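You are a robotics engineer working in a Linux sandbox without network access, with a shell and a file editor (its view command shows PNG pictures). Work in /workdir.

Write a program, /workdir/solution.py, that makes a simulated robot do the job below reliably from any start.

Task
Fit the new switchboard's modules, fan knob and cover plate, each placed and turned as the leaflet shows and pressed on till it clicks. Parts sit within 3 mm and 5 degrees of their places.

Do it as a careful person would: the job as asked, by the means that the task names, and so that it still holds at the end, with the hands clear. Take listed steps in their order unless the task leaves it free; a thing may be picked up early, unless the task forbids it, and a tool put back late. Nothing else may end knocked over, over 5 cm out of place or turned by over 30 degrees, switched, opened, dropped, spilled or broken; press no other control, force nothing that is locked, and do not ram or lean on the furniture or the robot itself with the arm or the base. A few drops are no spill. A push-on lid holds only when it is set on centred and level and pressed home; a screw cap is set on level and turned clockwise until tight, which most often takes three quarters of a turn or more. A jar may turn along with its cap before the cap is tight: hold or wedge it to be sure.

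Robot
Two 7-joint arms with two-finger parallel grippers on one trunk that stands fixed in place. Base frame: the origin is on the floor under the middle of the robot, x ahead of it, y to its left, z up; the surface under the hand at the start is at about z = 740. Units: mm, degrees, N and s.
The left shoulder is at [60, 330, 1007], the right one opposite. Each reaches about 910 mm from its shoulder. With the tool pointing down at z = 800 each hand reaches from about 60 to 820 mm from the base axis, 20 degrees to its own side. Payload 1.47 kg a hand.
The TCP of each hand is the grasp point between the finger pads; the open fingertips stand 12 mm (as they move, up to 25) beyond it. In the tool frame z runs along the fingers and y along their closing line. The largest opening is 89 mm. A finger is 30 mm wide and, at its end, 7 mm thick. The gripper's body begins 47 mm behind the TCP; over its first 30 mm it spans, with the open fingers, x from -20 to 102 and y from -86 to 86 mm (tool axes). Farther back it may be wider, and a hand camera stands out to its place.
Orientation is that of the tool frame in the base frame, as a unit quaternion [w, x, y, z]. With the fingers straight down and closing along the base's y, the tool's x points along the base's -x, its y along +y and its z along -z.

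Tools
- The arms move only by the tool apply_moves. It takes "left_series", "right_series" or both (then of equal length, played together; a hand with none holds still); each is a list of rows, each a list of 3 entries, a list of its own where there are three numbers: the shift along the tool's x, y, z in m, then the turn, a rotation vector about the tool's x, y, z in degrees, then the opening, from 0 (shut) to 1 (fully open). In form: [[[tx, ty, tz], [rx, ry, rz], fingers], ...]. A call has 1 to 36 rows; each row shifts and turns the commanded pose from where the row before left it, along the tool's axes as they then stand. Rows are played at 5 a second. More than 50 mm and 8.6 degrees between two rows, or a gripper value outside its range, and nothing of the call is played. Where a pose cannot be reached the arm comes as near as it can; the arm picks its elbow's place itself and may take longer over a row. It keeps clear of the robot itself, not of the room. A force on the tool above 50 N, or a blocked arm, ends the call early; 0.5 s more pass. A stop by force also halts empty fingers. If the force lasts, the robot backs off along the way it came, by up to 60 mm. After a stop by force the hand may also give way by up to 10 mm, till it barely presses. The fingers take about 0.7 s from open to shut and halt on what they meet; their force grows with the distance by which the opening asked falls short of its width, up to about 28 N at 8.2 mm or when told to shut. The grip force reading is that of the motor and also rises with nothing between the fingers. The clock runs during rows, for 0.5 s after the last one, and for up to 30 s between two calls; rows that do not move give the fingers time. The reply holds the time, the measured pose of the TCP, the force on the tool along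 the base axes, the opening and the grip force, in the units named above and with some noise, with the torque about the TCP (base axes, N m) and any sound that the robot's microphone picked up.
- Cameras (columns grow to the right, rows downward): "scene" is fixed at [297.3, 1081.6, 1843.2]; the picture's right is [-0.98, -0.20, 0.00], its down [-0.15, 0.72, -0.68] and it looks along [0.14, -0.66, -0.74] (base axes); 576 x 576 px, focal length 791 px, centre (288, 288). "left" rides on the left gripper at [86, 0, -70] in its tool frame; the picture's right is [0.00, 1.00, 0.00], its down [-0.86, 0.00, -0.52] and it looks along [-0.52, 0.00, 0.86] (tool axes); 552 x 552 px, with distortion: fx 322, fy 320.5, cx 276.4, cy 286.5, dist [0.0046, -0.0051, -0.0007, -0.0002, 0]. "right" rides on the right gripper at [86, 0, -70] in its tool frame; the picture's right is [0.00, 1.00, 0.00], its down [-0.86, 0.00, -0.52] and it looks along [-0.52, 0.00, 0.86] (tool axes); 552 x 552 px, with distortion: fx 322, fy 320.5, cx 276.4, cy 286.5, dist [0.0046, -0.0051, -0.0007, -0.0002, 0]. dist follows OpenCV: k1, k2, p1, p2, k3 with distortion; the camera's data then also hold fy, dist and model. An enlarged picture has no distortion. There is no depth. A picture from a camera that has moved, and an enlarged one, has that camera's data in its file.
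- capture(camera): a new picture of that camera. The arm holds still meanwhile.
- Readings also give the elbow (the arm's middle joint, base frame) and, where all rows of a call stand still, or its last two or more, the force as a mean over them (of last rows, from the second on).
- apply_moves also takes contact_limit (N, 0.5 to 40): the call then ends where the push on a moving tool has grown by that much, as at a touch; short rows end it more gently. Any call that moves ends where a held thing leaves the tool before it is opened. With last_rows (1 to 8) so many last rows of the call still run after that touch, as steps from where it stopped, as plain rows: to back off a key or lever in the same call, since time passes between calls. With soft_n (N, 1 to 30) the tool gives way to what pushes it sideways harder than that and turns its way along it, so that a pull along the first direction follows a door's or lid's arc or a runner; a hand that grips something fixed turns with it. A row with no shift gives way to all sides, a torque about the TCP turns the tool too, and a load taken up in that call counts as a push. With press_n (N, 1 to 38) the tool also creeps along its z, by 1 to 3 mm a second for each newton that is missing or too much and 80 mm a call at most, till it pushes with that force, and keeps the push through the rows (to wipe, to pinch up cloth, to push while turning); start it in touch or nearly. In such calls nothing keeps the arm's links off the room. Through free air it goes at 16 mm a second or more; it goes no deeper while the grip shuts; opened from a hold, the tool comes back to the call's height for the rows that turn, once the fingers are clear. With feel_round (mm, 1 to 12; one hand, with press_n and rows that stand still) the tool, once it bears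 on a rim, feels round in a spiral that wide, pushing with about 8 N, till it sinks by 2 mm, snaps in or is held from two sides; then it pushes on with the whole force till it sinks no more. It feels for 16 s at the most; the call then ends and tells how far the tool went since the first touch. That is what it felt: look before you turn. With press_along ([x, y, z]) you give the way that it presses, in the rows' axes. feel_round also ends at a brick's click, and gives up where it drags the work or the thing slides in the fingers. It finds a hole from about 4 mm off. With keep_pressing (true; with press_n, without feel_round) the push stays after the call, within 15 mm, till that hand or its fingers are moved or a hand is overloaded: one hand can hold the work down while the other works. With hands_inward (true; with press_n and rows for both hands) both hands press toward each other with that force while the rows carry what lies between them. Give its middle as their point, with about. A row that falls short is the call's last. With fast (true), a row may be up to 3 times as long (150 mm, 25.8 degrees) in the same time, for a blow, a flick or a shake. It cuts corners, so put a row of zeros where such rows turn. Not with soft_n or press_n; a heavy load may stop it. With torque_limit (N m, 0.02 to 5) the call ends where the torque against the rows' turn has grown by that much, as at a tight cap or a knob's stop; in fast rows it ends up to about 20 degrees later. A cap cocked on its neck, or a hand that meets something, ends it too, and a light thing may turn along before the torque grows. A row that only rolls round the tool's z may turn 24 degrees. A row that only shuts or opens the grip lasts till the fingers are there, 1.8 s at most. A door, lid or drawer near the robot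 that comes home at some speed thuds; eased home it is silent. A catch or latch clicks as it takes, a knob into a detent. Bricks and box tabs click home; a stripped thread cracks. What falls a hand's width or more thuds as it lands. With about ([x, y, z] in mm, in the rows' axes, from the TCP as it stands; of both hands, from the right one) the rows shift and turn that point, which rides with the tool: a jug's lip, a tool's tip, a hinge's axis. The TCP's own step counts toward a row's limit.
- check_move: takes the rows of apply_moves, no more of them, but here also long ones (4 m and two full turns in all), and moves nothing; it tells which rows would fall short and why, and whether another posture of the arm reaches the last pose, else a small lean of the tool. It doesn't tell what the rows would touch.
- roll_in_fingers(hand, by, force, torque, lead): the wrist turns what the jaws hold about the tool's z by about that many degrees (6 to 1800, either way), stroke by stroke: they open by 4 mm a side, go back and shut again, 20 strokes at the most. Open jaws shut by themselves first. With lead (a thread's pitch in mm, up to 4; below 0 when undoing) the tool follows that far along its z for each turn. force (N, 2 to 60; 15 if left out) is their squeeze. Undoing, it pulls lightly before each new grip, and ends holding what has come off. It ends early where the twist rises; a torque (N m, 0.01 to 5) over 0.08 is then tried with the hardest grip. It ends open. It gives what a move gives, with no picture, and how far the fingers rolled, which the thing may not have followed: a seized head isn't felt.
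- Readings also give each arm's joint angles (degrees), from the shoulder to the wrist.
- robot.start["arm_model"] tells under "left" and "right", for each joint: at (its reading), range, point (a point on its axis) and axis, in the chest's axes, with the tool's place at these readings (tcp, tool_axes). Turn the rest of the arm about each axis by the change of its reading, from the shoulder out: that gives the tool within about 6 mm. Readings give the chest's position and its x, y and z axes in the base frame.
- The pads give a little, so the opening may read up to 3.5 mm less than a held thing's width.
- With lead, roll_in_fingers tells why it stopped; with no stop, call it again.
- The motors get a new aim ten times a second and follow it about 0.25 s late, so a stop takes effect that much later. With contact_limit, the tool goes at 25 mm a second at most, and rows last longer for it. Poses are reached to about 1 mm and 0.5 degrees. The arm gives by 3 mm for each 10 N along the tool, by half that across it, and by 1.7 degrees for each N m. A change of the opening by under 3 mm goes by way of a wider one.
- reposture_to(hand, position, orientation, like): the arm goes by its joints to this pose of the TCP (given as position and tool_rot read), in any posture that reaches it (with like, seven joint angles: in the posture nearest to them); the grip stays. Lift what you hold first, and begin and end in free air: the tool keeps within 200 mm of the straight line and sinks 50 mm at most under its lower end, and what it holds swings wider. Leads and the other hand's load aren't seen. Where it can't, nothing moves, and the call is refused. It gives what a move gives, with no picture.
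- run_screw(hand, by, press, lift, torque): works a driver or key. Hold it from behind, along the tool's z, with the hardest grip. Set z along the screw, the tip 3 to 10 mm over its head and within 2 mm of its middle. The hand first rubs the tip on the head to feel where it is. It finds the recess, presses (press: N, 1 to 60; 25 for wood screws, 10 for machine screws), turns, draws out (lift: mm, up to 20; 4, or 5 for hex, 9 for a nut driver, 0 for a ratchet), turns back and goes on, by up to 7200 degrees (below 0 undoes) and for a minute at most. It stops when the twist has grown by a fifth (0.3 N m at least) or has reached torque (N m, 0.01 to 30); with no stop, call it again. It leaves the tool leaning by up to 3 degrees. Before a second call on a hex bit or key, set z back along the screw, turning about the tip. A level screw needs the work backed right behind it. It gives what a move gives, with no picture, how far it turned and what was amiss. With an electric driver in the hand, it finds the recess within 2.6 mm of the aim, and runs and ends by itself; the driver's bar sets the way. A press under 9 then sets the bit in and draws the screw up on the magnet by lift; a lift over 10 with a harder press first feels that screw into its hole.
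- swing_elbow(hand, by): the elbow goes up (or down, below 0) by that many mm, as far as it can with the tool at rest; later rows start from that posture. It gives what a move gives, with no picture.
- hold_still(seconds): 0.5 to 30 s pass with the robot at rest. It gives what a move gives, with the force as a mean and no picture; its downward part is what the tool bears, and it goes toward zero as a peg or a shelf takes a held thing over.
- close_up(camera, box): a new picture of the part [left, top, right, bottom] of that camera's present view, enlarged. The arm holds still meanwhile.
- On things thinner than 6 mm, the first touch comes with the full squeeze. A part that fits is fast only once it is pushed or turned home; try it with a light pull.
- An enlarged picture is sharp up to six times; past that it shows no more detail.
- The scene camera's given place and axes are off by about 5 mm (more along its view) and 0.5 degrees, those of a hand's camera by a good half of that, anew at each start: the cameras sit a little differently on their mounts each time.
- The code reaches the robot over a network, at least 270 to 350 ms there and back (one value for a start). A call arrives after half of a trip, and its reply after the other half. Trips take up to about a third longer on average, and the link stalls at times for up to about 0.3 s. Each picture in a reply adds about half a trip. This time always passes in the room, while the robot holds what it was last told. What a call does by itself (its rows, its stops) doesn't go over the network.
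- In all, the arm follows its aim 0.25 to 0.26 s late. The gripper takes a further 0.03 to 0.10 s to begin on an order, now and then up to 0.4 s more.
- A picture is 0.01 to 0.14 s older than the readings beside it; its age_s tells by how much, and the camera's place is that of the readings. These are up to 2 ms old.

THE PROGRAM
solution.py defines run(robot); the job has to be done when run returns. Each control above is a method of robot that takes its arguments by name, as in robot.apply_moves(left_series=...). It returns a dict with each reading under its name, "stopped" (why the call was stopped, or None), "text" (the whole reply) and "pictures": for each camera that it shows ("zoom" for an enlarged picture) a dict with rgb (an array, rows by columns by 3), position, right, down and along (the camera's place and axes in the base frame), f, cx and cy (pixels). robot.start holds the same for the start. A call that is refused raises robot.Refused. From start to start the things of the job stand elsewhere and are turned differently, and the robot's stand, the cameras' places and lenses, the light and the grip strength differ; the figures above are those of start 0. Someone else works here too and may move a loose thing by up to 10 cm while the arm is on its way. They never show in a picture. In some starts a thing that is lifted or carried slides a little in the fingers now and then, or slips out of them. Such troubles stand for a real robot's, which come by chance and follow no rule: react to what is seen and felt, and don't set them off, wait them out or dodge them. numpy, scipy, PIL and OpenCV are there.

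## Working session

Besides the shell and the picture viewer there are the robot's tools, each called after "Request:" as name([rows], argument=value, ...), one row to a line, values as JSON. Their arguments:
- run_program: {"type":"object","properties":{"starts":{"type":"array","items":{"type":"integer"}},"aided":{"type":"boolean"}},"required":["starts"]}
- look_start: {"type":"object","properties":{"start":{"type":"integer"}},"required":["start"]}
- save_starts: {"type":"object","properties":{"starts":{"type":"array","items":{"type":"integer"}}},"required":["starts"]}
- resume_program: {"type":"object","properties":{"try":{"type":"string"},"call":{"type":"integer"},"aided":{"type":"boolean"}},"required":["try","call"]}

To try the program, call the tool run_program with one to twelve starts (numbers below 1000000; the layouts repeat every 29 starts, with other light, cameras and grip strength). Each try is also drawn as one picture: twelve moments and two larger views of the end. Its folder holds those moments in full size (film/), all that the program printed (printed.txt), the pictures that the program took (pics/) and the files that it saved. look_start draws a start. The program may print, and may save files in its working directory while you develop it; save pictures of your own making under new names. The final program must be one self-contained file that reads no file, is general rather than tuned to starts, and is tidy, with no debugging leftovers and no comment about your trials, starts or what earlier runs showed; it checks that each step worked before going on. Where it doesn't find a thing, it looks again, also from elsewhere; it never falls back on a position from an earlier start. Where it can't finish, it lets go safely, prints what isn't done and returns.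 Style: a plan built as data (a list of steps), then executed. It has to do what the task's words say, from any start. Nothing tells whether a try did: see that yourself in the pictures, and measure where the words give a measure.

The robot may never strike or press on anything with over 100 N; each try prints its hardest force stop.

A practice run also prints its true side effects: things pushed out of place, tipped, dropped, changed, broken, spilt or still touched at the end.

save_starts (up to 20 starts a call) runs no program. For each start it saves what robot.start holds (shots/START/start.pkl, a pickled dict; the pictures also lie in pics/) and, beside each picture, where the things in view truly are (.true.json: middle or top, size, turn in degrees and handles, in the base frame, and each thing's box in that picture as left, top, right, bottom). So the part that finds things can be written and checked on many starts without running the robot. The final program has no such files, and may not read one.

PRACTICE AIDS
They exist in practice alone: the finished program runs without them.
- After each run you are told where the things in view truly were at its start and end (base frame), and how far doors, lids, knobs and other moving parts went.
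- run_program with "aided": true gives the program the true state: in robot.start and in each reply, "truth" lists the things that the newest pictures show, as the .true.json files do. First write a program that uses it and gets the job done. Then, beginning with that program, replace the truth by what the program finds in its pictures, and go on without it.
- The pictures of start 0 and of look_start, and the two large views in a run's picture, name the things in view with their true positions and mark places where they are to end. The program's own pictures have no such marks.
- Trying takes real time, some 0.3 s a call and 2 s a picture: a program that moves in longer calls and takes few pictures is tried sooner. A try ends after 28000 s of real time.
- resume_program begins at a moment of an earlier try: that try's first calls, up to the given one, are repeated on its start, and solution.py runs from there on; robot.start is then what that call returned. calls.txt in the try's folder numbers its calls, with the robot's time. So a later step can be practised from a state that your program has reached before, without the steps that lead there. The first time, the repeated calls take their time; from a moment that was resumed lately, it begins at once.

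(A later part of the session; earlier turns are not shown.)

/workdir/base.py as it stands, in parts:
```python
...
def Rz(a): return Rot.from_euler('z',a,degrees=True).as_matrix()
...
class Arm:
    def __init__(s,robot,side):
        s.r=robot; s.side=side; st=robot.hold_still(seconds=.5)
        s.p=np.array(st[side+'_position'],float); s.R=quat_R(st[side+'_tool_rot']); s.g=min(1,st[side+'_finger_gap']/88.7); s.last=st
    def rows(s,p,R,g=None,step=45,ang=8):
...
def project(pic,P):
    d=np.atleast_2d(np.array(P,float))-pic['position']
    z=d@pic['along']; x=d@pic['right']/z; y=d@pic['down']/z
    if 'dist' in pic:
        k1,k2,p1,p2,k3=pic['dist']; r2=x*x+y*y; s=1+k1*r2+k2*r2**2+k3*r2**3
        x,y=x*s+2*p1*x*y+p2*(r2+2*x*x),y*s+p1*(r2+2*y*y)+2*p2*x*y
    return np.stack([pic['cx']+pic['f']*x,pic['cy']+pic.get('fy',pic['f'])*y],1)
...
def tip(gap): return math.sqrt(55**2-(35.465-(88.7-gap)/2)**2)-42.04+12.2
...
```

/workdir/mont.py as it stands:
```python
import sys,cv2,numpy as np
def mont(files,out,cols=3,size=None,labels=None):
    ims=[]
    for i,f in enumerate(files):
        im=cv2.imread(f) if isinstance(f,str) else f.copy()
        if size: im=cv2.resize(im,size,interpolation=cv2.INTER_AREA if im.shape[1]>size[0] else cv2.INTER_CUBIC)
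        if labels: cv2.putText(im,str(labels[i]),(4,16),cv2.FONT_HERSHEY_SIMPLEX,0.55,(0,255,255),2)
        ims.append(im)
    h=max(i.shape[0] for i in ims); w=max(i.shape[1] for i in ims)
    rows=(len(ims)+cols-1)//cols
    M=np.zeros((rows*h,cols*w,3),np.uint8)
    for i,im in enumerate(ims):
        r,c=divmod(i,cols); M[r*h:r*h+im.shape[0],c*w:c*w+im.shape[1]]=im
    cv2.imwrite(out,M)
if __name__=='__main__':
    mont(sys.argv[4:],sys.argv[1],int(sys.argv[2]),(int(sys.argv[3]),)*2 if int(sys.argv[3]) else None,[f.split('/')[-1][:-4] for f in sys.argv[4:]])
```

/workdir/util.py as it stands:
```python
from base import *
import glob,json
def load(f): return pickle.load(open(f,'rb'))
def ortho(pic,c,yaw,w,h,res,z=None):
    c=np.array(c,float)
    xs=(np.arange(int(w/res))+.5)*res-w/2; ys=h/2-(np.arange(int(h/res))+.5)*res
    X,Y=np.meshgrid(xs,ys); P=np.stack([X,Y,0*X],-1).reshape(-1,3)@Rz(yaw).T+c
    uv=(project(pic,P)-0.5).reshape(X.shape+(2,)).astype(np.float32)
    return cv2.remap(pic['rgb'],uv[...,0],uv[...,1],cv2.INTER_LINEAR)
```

Request:
resume_program(try="012_start0", call=92)

```text
start 0: the program ran to its end; ended at 180 s after 40 calls; force stops 0; side effects: regulator knob is still touched; picture: runs/013_start0/film.png
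truly, at the start (base frame, mm): grid box middle [586.0, 72.0, 767.0], turned -91.0 degrees; rocker module middle [470.0, -213.0, 760.0], turned 107.0 degrees; rocker module middle [395.0, -403.0, 756.0], turned 128.0 degrees; rocker module middle [544.0, -173.0, 760.0], turned -155.0 degrees; rocker module middle [747.0, -398.0, 756.0], turned -40.0 degrees; regulator module middle [624.0, -177.0, 764.0], turned -26.0 degrees; indicator module middle [371.0, -194.0, 756.0], turned 30.0 degrees; socket module middle [608.0, -284.0, 759.0], turned 9.0 degrees; power module middle [729.0, -311.0, 756.0], turned 142.0 degrees; charger module middle [433.0, 59.0, 755.0], turned -126.0 degrees; blank module middle [523.0, -339.0, 759.0], turned 149.0 degrees; fan knob middle [720.0, -84.0, 747.0], turned 173.0 degrees; cover plate middle [519.0, 429.0, 756.0], turned -162.0 degrees; module tray middle [565.0, -240.0, 745.0], turned -90.0 degrees; cover tray middle [541.0, 376.0, 746.0], turned -84.0 degrees
truly, at the end (base frame, mm): grid box middle [586.0, 72.0, 767.0], turned -91.0 degrees; rocker module middle [621.0, 60.0, 790.0], turned -91.0 degrees; rocker module middle [395.0, -403.0, 756.0], turned 128.0 degrees; rocker module middle [544.0, -173.0, 760.0], turned -155.0 degrees; regulator module middle [620.0, 27.0, 811.0], turned -91.0 degrees; indicator module middle [371.0, -194.0, 756.0], turned 30.0 degrees; socket module middle [608.0, -284.0, 759.0], turned 9.0 degrees; charger module middle [433.0, 59.0, 755.0], turned -126.0 degrees; blank module middle [523.0, -339.0, 759.0], turned 149.0 degrees; fan knob middle [620.0, 27.0, 829.0], turned -91.0 degrees; cover plate middle [519.0, 429.0, 756.0], turned -162.0 degrees; switchboard leaflet middle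 [879.0, 48.0, 873.0], turned -98.0 degrees; module tray middle [565.0, -240.0, 745.0], turned -90.0 degrees; cover tray middle [541.0, 376.0, 746.0], turned -84.0 degrees
03] gap 26.2 27.4 | [] 
840 141.2 [619.6, 25.0, 839.9] F [1.0, -0.6, -0.8] T [-0.01, 0.0, 0.0] gap 26.2 28.2 | [] 
842 142.2 [619.5, 24.8, 842.9] F [-0.1, -0.7, -0.6] T [0.0, -0.01, 0.0] gap 26.2 27.8 | [] 
844 143.2 [619.6, 25.0, 844.5] F [-0.1, -0.5, -0.9] T [0.01, 0.02, 0.0] gap 26.2 27.8 | [] 
846 144.2 [619.6, 24.9, 846.4] F [-0.1, -0.6, 0.2] T [0.01, -0.03, -0.04] gap 26.2 27.9 | [] 
848 145.3 [620.4, 25.1, 848.3] F [-0.3, 0.0, -0.1] T [-0.04, 0.03, -0.01] gap 26.2 27.4 | [] 
852 146.5 [620.1, 25.1, 852.5] F [0.2, 0.0, 0.0] T [-0.02, 0.0, -0.02] gap 26.2 27.8 | [] 
149.3 [619.7, 25.0, 838.6] F [0.7, 0.0, -1.3] T [0.02, -0.02, 0.0] gap 26.2 27.8 | [] 
150.5 [619.8, 25.0, 838.5] F [-0.2, 0.4, 0.3] T [0.01, -0.02, -0.02] gap 39.9 0.0 | [] 
153.6 [619.6, 25.5, 859.0] F [-0.3, 1.2, 0.1] T [0.0, 0.0, 0.01] gap 0.0 20.9 | [] 
155.8 [619.8, 25.3, 843.5] F [0.4, 0.9, -0.1] T [0.0, 0.05, -0.04] gap 0.0 21.3 | [] STOP
842.5 156.8 [620.1, 25.5, 843.2] F [0.7, 0.1, 0.8] T [0.0, 0.02, -0.02] gap 0.0 22.5 | [] 
840.5 157.9 [620.1, 25.5, 843.1] F [-1.4, -0.6, 3.9] T [-0.03, 0.01, 0.0] gap 0.0 22.1 | [] 
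838.5 159.0 [620.5, 25.7, 843.0] F [-2.0, -0.6, 4.9] T [-0.05, 0.07, 0.03] gap 0.0 22.4 | [] 
836.5 160.0 [620.5, 25.6, 843.0] F [-1.0, -1.2, 6.9] T [-0.07, 0.05, 0.06] gap 0.0 22.1 | [] 
834.5 161.1 [620.5, 25.7, 842.9] F [-2.0, -1.8, 9.7] T [-0.05, 0.07, -0.03] gap 0.0 22.2 | [] 
832.5 162.1 [620.6, 25.6, 842.9] F [-5.1, -2.2, 11.9] T [-0.11, 0.1, -0.01] gap 0.0 21.7 | [] 
165.3 [620.0, 26.0, 862.2] F [-0.7, 0.1, -0.5] T [-0.01, -0.01, 0.0] gap 39.8 0.1 | [] 
169.5 [619.8, 25.4, 837.1] F [0.1, -1.0, 1.0] T [0.01, 0.03, -0.01] gap 26.1 27.8 | [] 
835 170.5 [620.4, 25.6, 837.2] F [-0.4, 0.0, 1.4] T [-0.01, 0.0, 0.0] gap 26.1 28.5 | [] 
836 171.5 [619.8, 25.2, 837.2] F [1.0, -0.1, 0.5] T [-0.01, -0.01, 0.01] gap 26.1 28.2 | [] 
838 172.5 [619.8, 25.3, 839.0] F [0.9, 0.2, -1.3] T [-0.01, -0.02, 0.01] gap 26.1 28.1 | [] 
840 173.5 [619.8, 25.5, 841.4] F [-0.3, -0.2, -0.4] T [-0.02, -0.03, -0.04] gap 26.1 27.8 | [] 
842 174.7 [619.9, 25.4, 843.8] F [-0.1, -0.4, 0.2] T [0.0, -0.02, 0.02] gap 26.1 27.9 | [] 
844 175.7 [619.8, 25.6, 845.7] F [0.2, -0.5, 0.8] T [-0.07, -0.06, 0.02] gap 26.1 27.9 | [] 
846 176.8 [620.8, 25.6, 847.9] F [-0.8, -1.6, -0.8] T [-0.06, 0.01, 0.02] gap 26.1 28.2 | [] 
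848 177.8 [620.5, 25.7, 849.7] F [0.1, 0.0, -1.4] T [-0.06, -0.05, 0.01] gap 26.1 28.0 | [] 
852 179.8 [619.9, 25.6, 854.4] F [-0.6, -0.9, -1.7] T [0.0, 0.0, 0.01] gap 26.1 28.0 | []
```

```bash
cd /workdir; cd runs/013*; head -16 printed.txt | cut -c1-170
```

```text
137.0 [619.8, 24.9, 834.8] F [1.2, -0.1, 0.6] T [-0.03, -0.02, -0.03] gap 26.2 28.2 | [] 
835 138.1 [619.8, 24.9, 834.8] F [0.0, -0.1, 0.0] T [-0.01, 0.01, 0.05] gap 26.2 27.5 | [] 
836 139.1 [619.6, 24.9, 835.9] F [0.1, -0.2, -0.6] T [0.0, -0.01, 0.01] gap 26.2 27.8 | [] 
838 140.2 [619.5, 25.0, 837.7] F [0.8, 1.1, 0.5] T [0.0, -0.05, -0.03] gap 26.2 27.4 | [] 
840 141.2 [619.6, 25.0, 839.9] F [1.0, -0.6, -0.8] T [-0.01, 0.0, 0.0] gap 26.2 28.2 | [] 
842 142.2 [619.5, 24.8, 842.9] F [-0.1, -0.7, -0.6] T [0.0, -0.01, 0.0] gap 26.2 27.8 | [] 
844 143.2 [619.6, 25.0, 844.5] F [-0.1, -0.5, -0.9] T [0.01, 0.02, 0.0] gap 26.2 27.8 | [] 
846 144.2 [619.6, 24.9, 846.4] F [-0.1, -0.6, 0.2] T [0.01, -0.03, -0.04] gap 26.2 27.9 | [] 
848 145.3 [620.4, 25.1, 848.3] F [-0.3, 0.0, -0.1] T [-0.04, 0.03, -0.01] gap 26.2 27.4 | [] 
852 146.5 [620.1, 25.1, 852.5] F [0.2, 0.0, 0.0] T [-0.02, 0.0, -0.02] gap 26.2 27.8 | [] 
149.3 [619.7, 25.0, 838.6] F [0.7, 0.0, -1.3] T [0.02, -0.02, 0.0] gap 26.2 27.8 | [] 
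150.5 [619.8, 25.0, 838.5] F [-0.2, 0.4, 0.3] T [0.01, -0.02, -0.02] gap 39.9 0.0 | [] 
153.6 [619.6, 25.5, 859.0] F [-0.3, 1.2, 0.1] T [0.0, 0.0, 0.01] gap 0.0 20.9 | [] 
155.8 [619.8, 25.3, 843.5] F [0.4, 0.9, -0.1] T [0.0, 0.05, -0.04] gap 0.0 21.3 | [] STOP
842.5 156.8 [620.1, 25.5, 843.2] F [0.7, 0.1, 0.8] T [0.0, 0.02, -0.02] gap 0.0 22.5 | [] 
840.5 157.9 [620.1, 25.5, 843.1] F [-1.4, -0.6, 3.9] T [-0.03, 0.01, 0.0] gap 0.0 22.1 | [] 
```

```bash
cd /workdir
python3 - <<'E'
from util import *
import collections
S=collections.defaultdict(list)
for s in range(29):
    st=load(f'shots/{s}/start.pkl')
    for c in ('right','left'):
        p=st['pictures'][c]; T=json.load(open(f'shots/{s}/pics/000_{c}.true.json'))['things']
        im=p['rgb'].astype(float); mx=im.max(2); mn=im.min(2); sat=(mx-mn)/(mx+1)
        wood=(im[...,0]>=mx)&(sat>.4)&(mx>40); ref=np.median(mx[wood]); S['wood'].append(np.r_[np.median(im[wood],0),ref])
        tray=(im[...,2]>=mx)&(sat>.4)&(mx>40)
        if tray.sum()>500: S['tray'].append(np.r_[np.median(im[tray],0),ref])
        for t in T:
            n=t['name'].split()[0]
            off={'rocker':(0,3,30.5),'regulator':(-12,0,29.5),'socket':(-13,10,29.5),'indicator':(0,0,32),'power':(0,3,31),'charger':(0,14,29.5),'blank':(0,0,29.5),'fan':(0,-5,15),'grid':(0,0,54),'cover':(0,0,8)}.get(n)
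            if off is None or t['tilt']>5 or 'tray' in t['name']: continue
            P=np.r_[t['centre'][:2],t['foot_top_z'][0]]+Rz(t['yaw'])@off
            u,v=project(p,P)[0].astype(int)
            if 5<u<547 and 5<v<340: S[n].append(np.r_[np.median(im[v-1:v+2,u-1:u+2].reshape(-1,3),0),ref])
for n,a in S.items():
    a=np.array(a); mx=a[:,:3].max(1); mn=a[:,:3].min(1); q=[0,5,50,95,100]
    print(f'{n:10s}',len(a),'max',np.percentile(mx,q).round(),'rel',np.percentile(mx/a[:,3],q).round(2),'sat',np.percentile((mx-mn)/mx,q).round(2),'grn',np.percentile((a[:,1]-(a[:,0]+a[:,2])/2)/mx,[0,50,100]).round(2))
from mont import mont
mont([f'shots/{s}/pics/000_right.png' for s in (3,7,12,18,21,22,25,26)],'tmp/a.png',4,(460,460),[3,7,12,18,21,22,25,26])
E
```

```text
wood       58 max [107. 113. 132. 162. 184.] rel [1. 1. 1. 1. 1.] sat [0.42 0.43 0.47 0.53 0.55] grn [-0.05 -0.02  0.01]
tray       58 max [108. 113. 138. 189. 194.] rel [0.86 0.89 1.04 1.27 1.46] sat [0.57 0.6  0.64 0.68 0.7 ] grn [-0.1  -0.05 -0.03]
grid       11 max [ 88. 101. 132. 149. 155.] rel [0.75 0.76 1.   1.13 1.17] sat [0.05 0.05 0.13 0.25 0.26] grn [-0.02  0.    0.03]
rocker     83 max [147. 175. 229. 255. 255.] rel [1.13 1.33 1.77 2.01 2.12] sat [0.   0.   0.04 0.1  0.15] grn [-0.01  0.02  0.04]
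regulator  10 max [138. 151. 217. 251. 255.] rel [1.08 1.11 1.77 1.9  1.91] sat [0.02 0.03 0.06 0.1  0.1 ] grn [0.   0.02 0.03]
indicator  19 max [129. 163. 205. 255. 255.] rel [1.11 1.17 1.65 1.82 1.89] sat [0.51 0.68 0.81 0.9  0.91] grn [-0.08 -0.02  0.07]
socket     14 max [166. 171. 210. 250. 254.] rel [1.29 1.32 1.67 2.08 2.12] sat [0.02 0.02 0.05 0.11 0.14] grn [-0.01  0.02  0.03]
charger    29 max [37. 39. 61. 74. 97.] rel [0.29 0.31 0.43 0.57 0.78] sat [0.02 0.02 0.11 0.17 0.24] grn [-0.08 -0.01  0.03]
blank      23 max [146. 149. 181. 222. 253.] rel [0.94 1.16 1.43 1.66 1.78] sat [0.   0.01 0.1  0.15 0.16] grn [-0.02  0.01  0.03]
cover      23 max [110. 114. 177. 241. 250.] rel [0.94 0.94 1.34 1.69 1.97] sat [0.08 0.11 0.43 0.49 0.52] grn [0.02 0.1  0.14]
fan        25 max [ 65.  73. 107. 147. 162.] rel [0.55 0.58 0.79 1.06 1.3 ] sat [0.03 0.04 0.13 0.19 0.21] grn [-0.02  0.    0.03]
power      22 max [105. 118. 184. 226. 239.] rel [0.81 0.91 1.45 1.58 1.68] sat [0.5  0.61 0.73 0.78 0.8 ] grn [-0.36 -0.35 -0.25]
```

View /workdir/tmp/a.png

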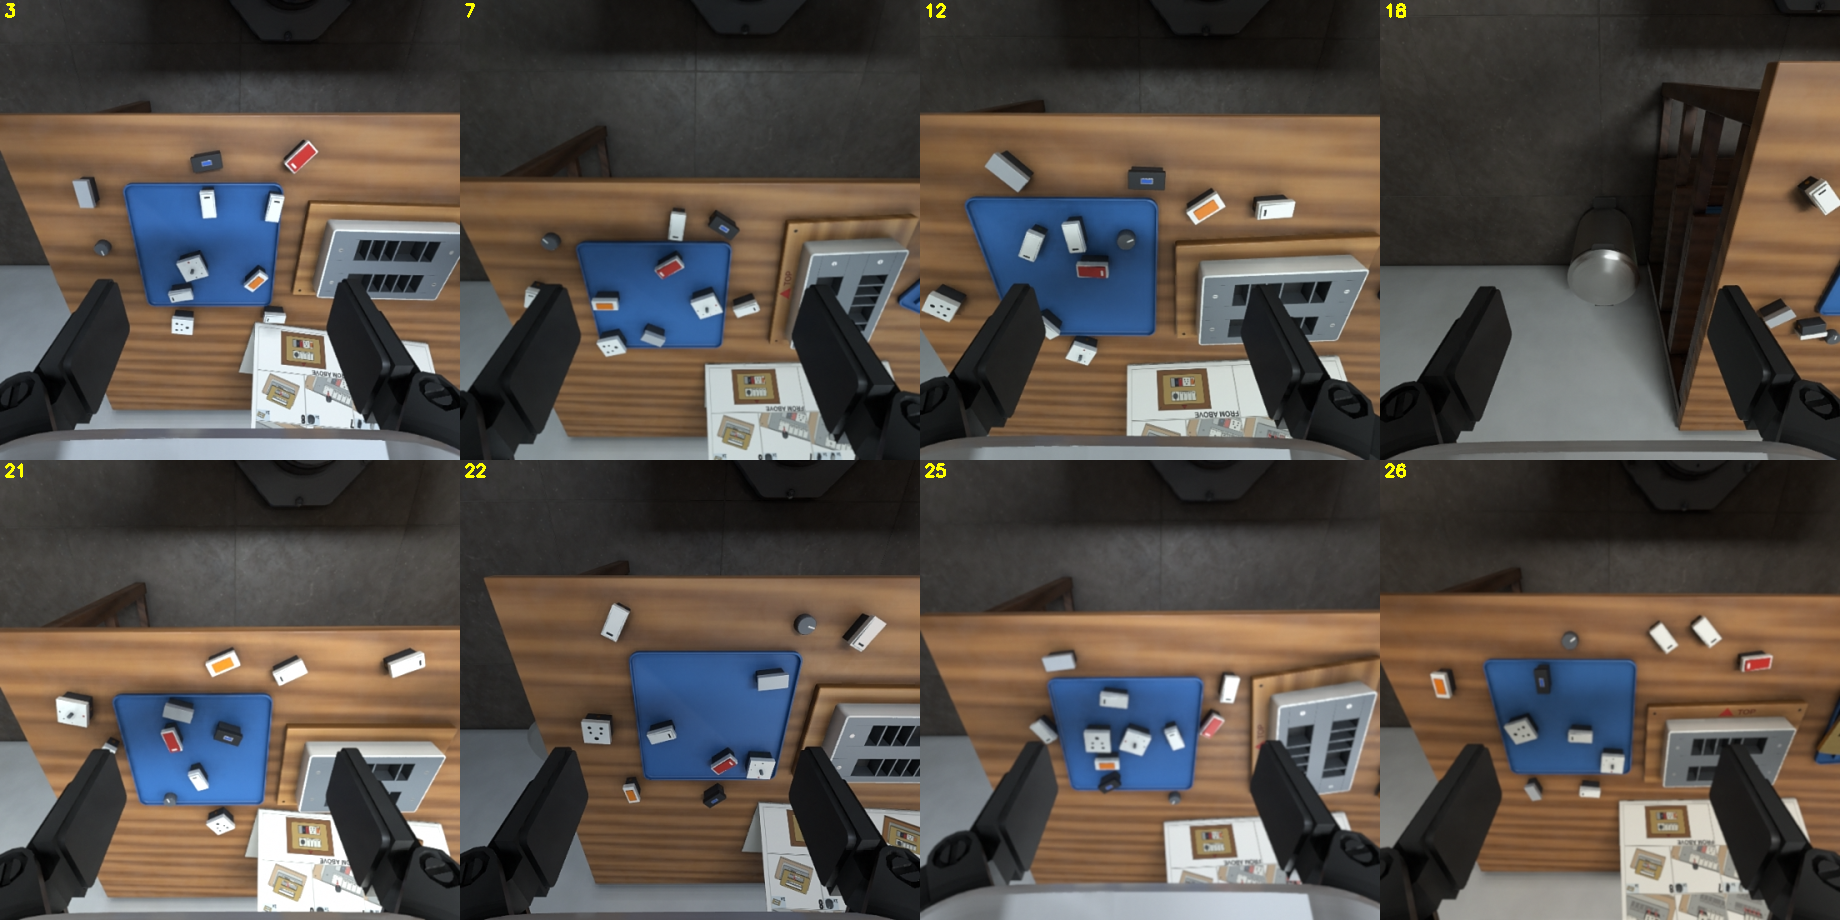

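```bash
cd /workdir; mkdir -p src; cat > src/a_head.py <<'E'
"""Fits the switchboard's modules, fan knob and cover plate as the leaflet shows.

The hand cameras are calibrated on the box, and every thing is found by matching its shape to the
pictures. Each part is gripped by its face, set into the mouth of its place, let go, and only then
pressed home with the fingertips: a part that clicks while it is gripped can lever others out.
Lengths are in mm and angles in degrees; a pose is a 4 x 4 matrix in the base frame.
"""
import itertools
import math
from dataclasses import dataclass

import cv2
import numpy as np
from scipy.ndimage import map_coordinates
from scipy.optimize import least_squares
from scipy.spatial import ConvexHull
from scipy.spatial.transform import Rotation


class Trouble(Exception):
    """A step did not go as planned."""


# ---------------------------------------------------------------- poses

def pose(position=(0, 0, 0), yaw=0.0, pitch=0.0, roll=0.0):
    matrix = np.eye(4)
    matrix[:3, :3] = Rotation.from_euler("ZYX", [yaw, pitch, roll], degrees=True).as_matrix()
    matrix[:3, 3] = position
    return matrix


def nudge(change):
    """The pose of a shift (first three numbers) and a rotation vector (last three)."""
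    matrix = np.eye(4)
    matrix[:3, :3] = Rotation.from_rotvec(np.array(change[3:], float), degrees=True).as_matrix()
    matrix[:3, 3] = change[:3]
    return matrix


def inverse(matrix):
    return np.linalg.inv(matrix)


def carry(matrix, points):
    return np.asarray(points, float) @ matrix[:3, :3].T + matrix[:3, 3]


def yaw_of(matrix):
    return math.degrees(math.atan2(matrix[1, 0], matrix[0, 0]))


def wrap(angle):
    return (angle + 180) % 360 - 180


def heading_vector(angle):
    return np.array([math.cos(math.radians(angle)), math.sin(math.radians(angle)), 0.0])


def apart(a, b):
    """Distance and angle between two poses."""
    turn = Rotation.from_matrix(a[:3, :3].T @ b[:3, :3]).magnitude()
    return float(np.linalg.norm(a[:3, 3] - b[:3, 3])), math.degrees(turn)


def span(limit, step):
    return np.arange(-round(limit / step), round(limit / step) + 1) * step


E
cat > src/b_shapes.py <<'E'
# ---------------------------------------------------------------- shapes
# A shape is a list of convex solids from the bottom up. Its y axis points to the board's TOP.

class Solid:
    def __init__(self, outline, low, high, paint, slope=0.0):
        self.paint = paint
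        self.flat = high - low < 0.2
        self.corners = np.array([(x, y, z) for x, y in outline for z in (low, high + slope * y)], float)
        self.planes = np.unique(ConvexHull(self.corners).equations.round(6), axis=0)

    def moved(self, matrix):
        other = Solid.__new__(Solid)
        normals = self.planes[:, :3] @ matrix[:3, :3].T
        other.paint, other.flat, other.corners = self.paint, self.flat, carry(matrix, self.corners)
        other.planes = np.column_stack([normals, self.planes[:, 3] - normals @ matrix[:3, 3]])
        return other

    def distance(self, points):
        """How far the nearest of the points is outside (never more than it truly is)."""
        return float((points @ self.planes[:, :3].T + self.planes[:, 3]).max(axis=1).min())


def block(width, length, low, high, paint, x=0.0, y=0.0, slope=0.0):
    outline = [(x + i * width / 2, y + j * length / 2) for i, j in ((-1, -1), (1, -1), (1, 1), (-1, 1))]
    return Solid(outline, low, high, paint, slope)


def disc(diameter, low, high, paint, x=0.0, y=0.0):
    outline = [(x, y) + heading_vector(a)[:2] * diameter / 2 for a in range(0, 360, 15)]
    return Solid(outline, low, high, paint)


def placed(shape, matrix):
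    return [solid.moved(matrix) for solid in shape]


PITCH, ROW, BODY, FACE, BOX_HEIGHT, TRAY_FLOOR = 22.5, 34.5, 20.0, 29.5, 54.0, 4.0


def module(units, paint, details):
    return [block(units * PITCH - 3.3, 40.2, 0, BODY, "dark"), block(units * PITCH - 0.6, 44.7, BODY, FACE, paint)] + details


def dots(paint, *spots):
    return [disc(size, FACE, FACE + 0.1, paint, x, y) for x, y, size in spots]


def paddle(paint, dash):
    return [block(18, 39, FACE, 30.9, paint, slope=-0.07), block(9, 3, 31.9, 32.0, dash, y=-15)]


@dataclass(frozen=True)
class Kind:
    shape: list
    size: tuple          # of the part that the fingers hold, and the height of its top
    turns: tuple = (0,)  # yaws at which it looks and fits the same


NARROW, WIDE = (21.9, 44.7, FACE), (44.4, 44.7, FACE)
KINDS = {
    "rocker": Kind(module(1, "light", paddle("light", "dark")), NARROW),
    "power": Kind(module(1, "light", paddle("red", "light")), NARROW),
    "indicator": Kind(module(1, "light", [block(15.6, 29.6, FACE, 32, "orange")]), NARROW, (0, 180)),
    "charger": Kind(module(1, "dark", [block(6.8, 14.8, FACE, FACE + 0.1, "light"),
                                       block(4.5, 12.5, FACE + 0.1, FACE + 0.2, "blue")]), NARROW, (0, 180)),
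    "blank": Kind(module(1, "light", []), NARROW, (0, 180)),
    "socket": Kind(module(2, "light", dots("dark", (0, 11, 7.4), (-8.5, -1, 4.7), (8.5, -1, 4.7),
                                           (-9.5, -11.5, 5.9), (9.5, -11.5, 5.9))), WIDE),
    "regulator": Kind(module(2, "light", dots("red", (0, 18, 3.9)) + dots("dark", (18, 0, 1.8), (12.7, -12.7, 2.4), (0, -18, 3))
                             + [disc(6, FACE, 39.5, "dark")]), WIDE),
    "knob": Kind([disc(26.6, 0, 15, "grey"), block(2.2, 10, 15, 15.1, "light", y=7.5)], (26.6, 26.6, 15.0)),
    "cover": Kind([block(44, 147, 0, 8, "gold", x=x) for x in (-90.5, 90.5)]
                  + [block(225, length, 0, 8, "gold", y=y) for y, length in ((-65.5, 16), (0, 23), (65.5, 16))],
                  (137.0, 23.0, 8.0), (0, 180)),
}
LEAFLET = [Solid([(-200, 0), (200, 0), (200, 155), (-200, 155)], 0, 3, "light", slope=1.72)]
LEAFLET_FOOT = [Solid([(-200, 0), (200, 0), (200, 30), (-200, 30)], 0, 3, "light", slope=1.72)]
BOX_BASE = block(290, 200, -BOX_HEIGHT, -38, "orange")
BOX_HOUSING = block(223, 145, -38, -0.2, "light")


@dataclass(frozen=True)
class Step:
    """A part and its place: x and y from the middle of the box's top, z of the part's underside."""
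    kind: str
    place: tuple


def slot(kind, row, first, units=1):
    return Step(kind, ((first + units / 2 - 3) * PITCH, row * ROW, -BODY))


PLAN = [
    slot("rocker", 1, 0), slot("rocker", 1, 1), slot("rocker", 1, 2), slot("rocker", 1, 3),
    slot("regulator", 1, 4, 2),
    slot("socket", -1, 1, 2), slot("indicator", -1, 0),
    slot("power", -1, 3),
    slot("blank", -1, 5), slot("charger", -1, 4),
    Step("knob", (2 * PITCH, ROW, FACE - BODY)),
    Step("cover", (0.0, 0.0, 0.0)),
]


def standing_out(step):
    """What shows of a fitted part, in the box's frame."""
    shape = KINDS[step.kind].shape
    return placed(shape[1:] if step.place[2] < 0 else shape, pose(step.place))


def box_shape(done):
    """The box with the parts of these steps in it."""
    holes = [block(KINDS[s.kind].size[0] - 1.9, 41, -0.1, 0, "dark", *s.place[:2])
             for s in PLAN if s.place[2] < 0 and s not in done]
    parts = [solid for step in done for solid in standing_out(step)]
    return [BOX_HOUSING, block(219, 141, -0.2, -0.1, "grey")] + holes + sorted(parts, key=lambda s: s.corners[:, 2].min())


E
cat > src/c_vision.py <<'E'
# ---------------------------------------------------------------- pictures

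CAMERA_ON_TOOL = np.array([[0, -0.8557, -0.5175, 86], [1, 0, 0, 0], [0, -0.5175, 0.8557, -70], [0, 0, 0, 1]])
# What a pixel counts for a paint, if it looks: light, dark, red, golden, or like the table or a tray.
GAINS = {
    "light": (1, -0.6, -1, -1, -1), "dark": (-0.6, 1, -1, -1, -0.8), "grey": (0.8, 0.8, -1, -1, -1),
    "red": (-1, -1, 1.3, -1, -0.5), "orange": (-0.8, -0.8, -0.5, 0.3, 0.8), "blue": (0, 0.5, -1, -1, 1),
    "gold": (-0.2, -1, -1, 1, -1), "around": (-0.7, -0.3, -0.7, -0.7, 0), "nothing": (0, 0, 0, 0, 0),
}
# In which of a picture's tones a paint differs from what lies round it, and to which side.
CONTRASTS = {"light": (0, 1), "dark": (1, -1), "grey": (1, -1), "red": (0, -1), "orange": (0, -1),
             "blue": (0, -1), "gold": (2, 1)}


def ramp(values, low, high):
    return np.clip((values - low) / (high - low), 0, 1)


class Picture:
    def __init__(self, data, hand_pose, mount, covered_by=()):
        """hand_pose is the tool's pose, mount the camera's error, covered_by the solids in its way."""
        self.data, self.hand_pose, self.covered_by = data, hand_pose, list(covered_by)
        self.pose = hand_pose @ CAMERA_ON_TOOL @ nudge(mount)
        self.rgb = data["rgb"].astype(np.float32)
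        self.size = self.rgb.shape[0]
        least, most = self.rgb.min(axis=2), self.rgb.max(axis=2)
        red, green, blue = np.moveaxis(cv2.GaussianBlur(self.rgb, (0, 0), 0.8), 2, 0)
        golden = (green - (red + blue) / 2) / (most + 10)
        self.tones = np.stack([least, most, np.clip(70 + 700 * golden, 10, 200)])
        colourful = (most - least) / (most + 8)
        ground = most[(colourful > 0.38) & (most > 40)]
        neutral = 1 - ramp(colourful, 0.24, 0.38)
        light = ramp(most / (np.median(ground) if ground.size > 5000 else 130), 0.5, 0.85)
        reddish = (1 - neutral) * ramp(-golden, 0.14, 0.22) * (red > blue)
        gold = (1 - neutral) * ramp(golden, 0.04, 0.08)
        self.looks = np.dstack([neutral * light, neutral * (1 - light), reddish, gold]).astype(np.float32)
        self.clear = np.ones(most.shape, np.uint8)
        for solid in self.covered_by:
            cv2.fillConvexPoly(self.clear, self.hull(solid.corners)[1].astype(np.int32), 0)

    def project(self, points, camera=None):
        camera = self.pose if camera is None else camera
        local = (np.asarray(points, float) - camera[:3, 3]) @ camera[:3, :3]
        depth = np.maximum(local[..., 2], 5)
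        x, y = local[..., 0] / depth, local[..., 1] / depth
        if "dist" in self.data:
            k1, k2, p1, p2, k3 = self.data["dist"]
            r2 = np.minimum(x * x + y * y, 2)
            gain = 1 + k1 * r2 + k2 * r2 ** 2 + k3 * r2 ** 3
            x, y = x * gain + 2 * p1 * x * y + p2 * (r2 + 2 * x * x), y * gain + p1 * (r2 + 2 * y * y) + 2 * p2 * x * y
        f = self.data["f"]
        return np.stack([self.data["cx"] + f * x, self.data["cy"] + self.data.get("fy", f) * y], axis=-1)

    def hull(self, corners):
        """The corners that make a convex solid's outline, and their pixels."""
        pixels = self.project(corners)
        order = cv2.convexHull(pixels.astype(np.float32), returnPoints=False)[:, 0]
        return corners[order], pixels[order]

    def shows(self, pixels, border=2):
        inside = ((pixels > border) & (pixels < self.size - border)).all(axis=-1)
        index = np.clip(pixels, 0, self.size - 1).astype(int)
        return inside & (self.clear[index[..., 1], index[..., 0]] > 0)

    def pixels_per_mm(self, point):
        return self.data["f"] / max(carry(inverse(self.pose), point)[2], 20)

    def onto_plane(self, points, z):
        """Where the camera sees these points on the level plane at z."""
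        eye = self.pose[:3, 3]
        return eye + (points - eye) * ((z - eye[2]) / (points[..., 2:] - eye[2]))

    def from_above(self, centre, cells, cell):
        """The looks on a level grid round centre (x along its columns), and where they are known."""
        x, y = np.meshgrid(*[np.arange(-cells, cells + 1) * cell] * 2)
        pixels = self.project(np.dstack([x, y, 0 * x]) + centre).astype(np.float32)
        looks = cv2.GaussianBlur(self.looks, (0, 0), max(0.4 * cell * self.pixels_per_mm(centre), 0.3))
        known = self.shows(pixels).astype(np.float32)
        return cv2.remap(looks, pixels - 0.5, None, cv2.INTER_LINEAR) * known[..., None], known

    def back_to_front(self, shape, at):
        from_top = (self.pose[:3, 3] - at[:3, 3]) @ at[:3, 2] > shape[0].corners[:, 2].max()
        return shape if from_top else shape[::-1]


# ---------------------------------------------------------------- matching shapes by their colours

def draw(picture, shape, at, centre, cells, cell, rim):
    """The gains of a shape as it would look in picture.from_above(centre, cells, cell)."""
    paints = ["nothing", "around"] + [solid.paint for solid in picture.back_to_front(shape, at)]
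    canvas = np.zeros((4 * cells + 2,) * 2, np.uint8)
    for number, solid in enumerate(picture.back_to_front(shape, at), 2):
        flat = (picture.onto_plane(carry(at, solid.corners), centre[2]) - centre)[:, :2] * 2 / cell + 2 * cells + 0.5
        cv2.fillConvexPoly(canvas, cv2.convexHull((flat * 16).astype(np.int32)), number, shift=4)
    grown = cv2.dilate(canvas, np.ones((2 * round(2 * rim / cell) + 1,) * 2, np.uint8))
    canvas[(grown > 0) & (canvas == 0)] = 1
    gains = np.array([GAINS[paint] for paint in paints], np.float32)[canvas]
    return cv2.resize(gains, None, fx=0.5, fy=0.5, interpolation=cv2.INTER_AREA)


def match(picture, guesses, centre, within, radius, cell, rim=2.0):
    """Slides each guess (label, shape, pose) over the level plane through centre.

    Returns (score in mm2, share of the highest possible score, label, pose) for each, best first.
    """
    cells, slack = math.ceil(radius / cell), math.ceil(within / cell)
    looks, known = picture.from_above(centre, cells + slack, cell)
    results = []
    for label, shape, at in guesses:
        gains = draw(picture, shape, at, centre, cells, cell, rim)
        scores = cv2.matchTemplate(looks, np.ascontiguousarray(gains[..., :4] - gains[..., 4:]), cv2.TM_CCORR)
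        scores += cv2.matchTemplate(known, np.ascontiguousarray(gains[..., 4]), cv2.TM_CCORR)
        _, best, _, (column, row) = cv2.minMaxLoc(scores)
        shift = pose(((column - slack) * cell, (row - slack) * cell, 0))
        results.append((best * cell ** 2, best / gains.max(axis=2).sum(), label, shift @ at))
    return sorted(results, key=lambda result: -result[0])


# ---------------------------------------------------------------- fitting shapes to edges

@dataclass
class Outline:
    """Points on a shape's visible edges, with the way out of their solid in the picture."""
    points: np.ndarray
    normals: np.ndarray
    tones: np.ndarray
    signs: np.ndarray
    solids: np.ndarray


def within_hull(pixels, hull, margin):
    sides = np.roll(hull, -1, axis=0) - hull
    normals = np.column_stack([sides[:, 1], -sides[:, 0]]) / (np.linalg.norm(sides, axis=1)[:, None] + 1e-9)
    return (pixels @ normals.T - (hull * normals).sum(axis=1)).max(axis=1) < margin


def outline(picture, shape, at, spacing=1.5, hidden_by=()):
    order = picture.back_to_front(shape, at)
    hulls = [picture.hull(carry(at, solid.corners)) for solid in order]
    others = [picture.hull(solid.corners)[1] for solid in hidden_by]
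    margin = 0.6 * picture.pixels_per_mm(at[:3, 3])
    pieces = []
    for number, (solid, (corners, hull)) in enumerate(zip(order, hulls)):
        ends = np.roll(corners, -1, axis=0)
        marks = np.r_[0, np.cumsum(np.linalg.norm(ends - corners, axis=1))]
        count = max(10, int(marks[-1] / spacing))
        along = (np.arange(count) + 0.5) * marks[-1] / count
        side = np.searchsorted(marks, along) - 1
        points = corners[side] + (ends - corners)[side] * ((along - marks[side]) / np.diff(marks)[side])[:, None]
        way = (np.roll(hull, -1, axis=0) - hull)[side]
        normals = np.column_stack([way[:, 1], -way[:, 0]]) / (np.linalg.norm(way, axis=1)[:, None] + 1e-9)
        pixels = picture.project(points)
        keep = picture.shows(pixels, 4)
        rivals = [h for n, (s, (_, h)) in enumerate(zip(order, hulls))
                  if n > number or (n < number and s.paint == solid.paint and not solid.flat and not s.flat)]
        for rival in rivals + others:
            keep &= ~within_hull(pixels + normals * margin, rival, 0.3 * margin)
        label = np.tile([*CONTRASTS[solid.paint], shape.index(solid)], (keep.sum(), 1))
        pieces.append((points[keep], normals[keep], *label.T))
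    return Outline(*[np.concatenate(column) for column in zip(*pieces)])


def find_edges(picture, edges, reach):
    """For each point of an outline: the pixel of the best edge within reach, and its contrast."""
    offsets = span(reach + 2, 0.5)
    pixels = picture.project(edges.points)
    across = edges.normals[:, ::-1] * (1, -1)
    profile = 0
    for aside in (-1.5, 0, 1.5):
        at = (pixels + aside * across)[:, None] + edges.normals[:, None] * offsets[:, None] - 0.5
        layer = np.broadcast_to(edges.tones[:, None], at.shape[:2])
        profile = profile + map_coordinates(picture.tones, [layer, at[..., 1], at[..., 0]], order=1, mode="nearest") / 3
    inner, outer, offsets = profile[:, :-6], profile[:, 6:], offsets[3:-3]
    step = edges.signs[:, None] * (inner - outer)
    contrast = step / (inner + outer + 30)
    best = (np.minimum(contrast, 0.05 + 0.3 * contrast) * np.exp(-0.5 * (offsets / reach) ** 2)).argmax(axis=1)
    each = np.arange(len(best))
    weights = np.clip(step - 0.5 * step[each, best, None], 0, None) * (abs(offsets - offsets[best, None]) <= 2.5)
    offset = (weights * offsets).sum(axis=1) / (weights.sum(axis=1) + 1e-9)
    return pixels + edges.normals * offset[:, None], np.clip(contrast[each, best], 0, None)


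@dataclass
class Fit:
    pose: np.ndarray
    support: float       # share of the outline that lies on an edge in the picture
    doubt: np.ndarray    # standard deviation of each of the six ways that it could move
    supports: dict       # that share for each solid


def refine(picture, shape, at, freedom, reaches, pivot=None, spacing=1.5, hidden_by=()):
    """Pulls a shape onto the picture's edges; freedom is how far it is likely to shift and turn about pivot."""
    pivot = at if pivot is None else pivot
    scale = picture.pixels_per_mm(at[:3, 3])
    tolerance = max(0.35 * scale, 0.8)
    stiffness = np.diag(1 / np.maximum(freedom, 1e-4) ** 2)
    total, now = np.zeros(6), at
    for reach in reaches:
        edges = outline(picture, shape, now, spacing, hidden_by)
        if len(edges.points) < 12:
            return Fit(at, 0.0, np.array(freedom, float), {})
        found, contrast = find_edges(picture, edges, max(reach * scale, 2))
        pixels = picture.project(edges.points)
        misses = ((found - pixels) * edges.normals).sum(axis=1)
        slopes = np.column_stack([
            ((picture.project(carry(pivot @ nudge(0.1 * unit) @ inverse(pivot), edges.points)) - pixels) * edges.normals).sum(axis=1) / 0.1
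            for unit in np.eye(6)])
        change = np.zeros(6)
        for width in np.geomspace(max(reach * scale, tolerance), max(reach * scale / 4, tolerance / 2), 6):
            weights = ramp(contrast, 0.02, 0.12) / (1 + ((misses - slopes @ change) / width) ** 2) ** 2 / (3 * tolerance ** 2)
            normal = slopes.T @ (slopes * weights[:, None]) + stiffness
            change = np.linalg.solve(normal, slopes.T @ (weights * misses) - stiffness @ total)
        total += change
        now = pivot @ nudge(total) @ inverse(pivot) @ at
    held = (abs(misses - slopes @ change) < 1.5 * tolerance) & (contrast > 0.04)
    return Fit(now, float(held.mean()), np.sqrt(np.diag(np.linalg.inv(normal))),
               {int(n): float(held[edges.solids == n].mean()) for n in set(edges.solids)})


def scan(picture, shape, at, ranges, grain, pivot=None, spacing=2.5, hidden_by=(), keep=1):
    """Tries all shifts and turns about pivot in ranges; returns the poses whose outlines meet the most edges."""
    pivot = at if pivot is None else pivot
    edges = outline(picture, shape, at, spacing, hidden_by)
    if len(edges.points) < 12:
        return [at]
    blur = max(0.5 * grain * picture.pixels_per_mm(at[:3, 3]), 0.7)
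    tones = np.stack([cv2.GaussianBlur(tone, (0, 0), blur) for tone in picture.tones])
    local = carry(inverse(pivot), edges.points)
    shifts = np.array(list(itertools.product(*ranges[:3])), float)
    changes, scores = [], []
    for turn in itertools.product(*ranges[3:]):
        pixels = picture.project(carry(pivot, carry(nudge((0, 0, 0, *turn)), local) + shifts[:, None]))
        inner, outer = [np.clip(pixels + side * blur * edges.normals, 0, picture.size - 1).astype(int) for side in (-1, 1)]
        inner, outer = [tones[edges.tones, index[..., 1], index[..., 0]] for index in (inner, outer)]
        contrast = edges.signs * (inner - outer) / (inner + outer + 30)
        scores.append((np.clip(contrast, -0.05, 0.15) * picture.shows(pixels)).mean(axis=1))
        changes.append(np.column_stack([shifts, np.tile(turn, (len(shifts), 1))]))
    changes, scores, best = np.concatenate(changes), np.concatenate(scores), []
    for _ in range(keep):
        change = changes[scores.argmax()]
        best.append(pivot @ nudge(change) @ inverse(pivot) @ at)
        scores[np.linalg.norm((changes - change) * (1, 1, 1, 0.3, 0.3, 0.3), axis=1) < 3 * grain] = -1
    return best


E
cat > dev.py <<'E'
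import glob,pickle,json,sys
exec(''.join(open(f).read() for f in sorted(glob.glob('/workdir/src/*.py'))))
from mont import mont
np.set_printoptions(suppress=True,precision=2,linewidth=170)
def load(f): return pickle.load(open(f,'rb'))
def hand_pose_of(d):
    M=np.eye(4); M[:3,:3]=Rotation.from_matrix(np.stack([d['right'],d['down'],d['along']],1)).as_matrix(); M[:3,3]=d['position']; return M@inverse(CAMERA_ON_TOOL)
def overlay(pic,shape,at,im=None,col=(0,255,0),k=1,hidden_by=()):
    if im is None: im=cv2.resize(pic.data['rgb'][:,:,::-1],None,fx=k,fy=k,interpolation=cv2.INTER_CUBIC).copy()
    e=outline(pic,shape,at,1.0,hidden_by)
    for p in pic.project(e.points): cv2.circle(im,tuple(((p*k-.5)*16).astype(int)),16,col,-1,shift=4)
    return im
E
python3 - <<'E'
from dev import *
mount=np.load('tmp/cal0.npy')[:6]
T={'rocker':([470,-213,744],107),'regulator':([624,-177,744],-26),'indicator':([371,-194,740],30),'socket':([608,-284,744],9),'power':([729,-311,740],142),'charger':([433,59,740],-126),'blank':([523,-339,744],149),'knob':([720,-84,740],83),'cover':([519,429,752],-162)}
out=[]
for n,(c,y) in T.items():
    d=load(f'runs/005_start0/{n.replace("knob","fan")}.pkl'); d['position']=d['position']-[1,.1,-.6]; pic=Picture(d,hand_pose_of(d),mount if n!='cover' else np.zeros(6))
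    at=pose(c,y if n!='knob' else 173); sh=KINDS[n].shape
    at2=scan(pic,sh,at,[span(4,.5),span(4,.5),[0],[0],[0],[0]],.5)[0]
    f=refine(pic,sh,at2,(3,3,3,.01,.01,3),(1.5,.8,.5,.4))
    print(n,f.pose[:3,3]-c,round(wrap(yaw_of(f.pose)-y),2),round(f.support,2),f.doubt,{k:round(v,2) for k,v in f.supports.items()})
    out.append(overlay(pic,sh,f.pose))
mont(out,'tmp/a.png',3)
E
```

```text
rocker [ 1.05 -0.22 -0.49] -0.37 1.0 [0.06 0.39 0.46 0.01 0.01 0.24] {0: 1.0, 1: 1.0, 2: 1.0, 3: 1.0}
regulator [ 1.8  -0.07 -2.4 ] -0.24 0.99 [0.18 0.17 0.33 0.01 0.01 0.22] {0: 0.97, 1: 1.0, 2: 1.0, 3: 1.0, 4: 1.0, 5: 1.0}
indicator [ 2.03 -0.31 -1.23] 0.05 0.93 [0.4  0.12 0.55 0.01 0.01 0.39] {0: 1.0, 1: 1.0, 2: 0.78}
socket [ 1.37 -0.18 -1.36] -0.19 1.0 [0.28 0.08 0.41 0.01 0.01 0.23] {0: 1.0, 1: 1.0, 2: 1.0, 3: 1.0, 4: 1.0, 5: 1.0, 6: 1.0}
power [ 1.77 -0.16 -1.85] 0.28 0.95 [0.24 0.34 0.57 0.01 0.01 0.31] {0: 0.97, 1: 1.0, 2: 0.86, 3: 1.0}
charger [ 2.76 -0.24 -2.55] 0.01 0.99 [0.35 0.26 0.55 0.01 0.01 0.48] {0: 1.0, 1: 0.98, 2: 1.0, 3: 1.0}
blank [ 2.27  0.19 -2.66] -0.28 0.99 [0.31 0.33 0.65 0.01 0.01 0.34] {0: 0.98, 1: 1.0}
knob [-0.26 -0.59  0.66] 90.56 0.77 [0.92 0.46 1.7  0.01 0.01 1.91] {0: 0.73, 1: 0.94}
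cover [-0.95 -0.01  5.77] 0.05 0.94 [0.12 0.05 0.16 0.01 0.01 0.06] {0: 0.98, 1: 0.81, 2: 0.99, 3: 0.96, 4: 0.93}
```

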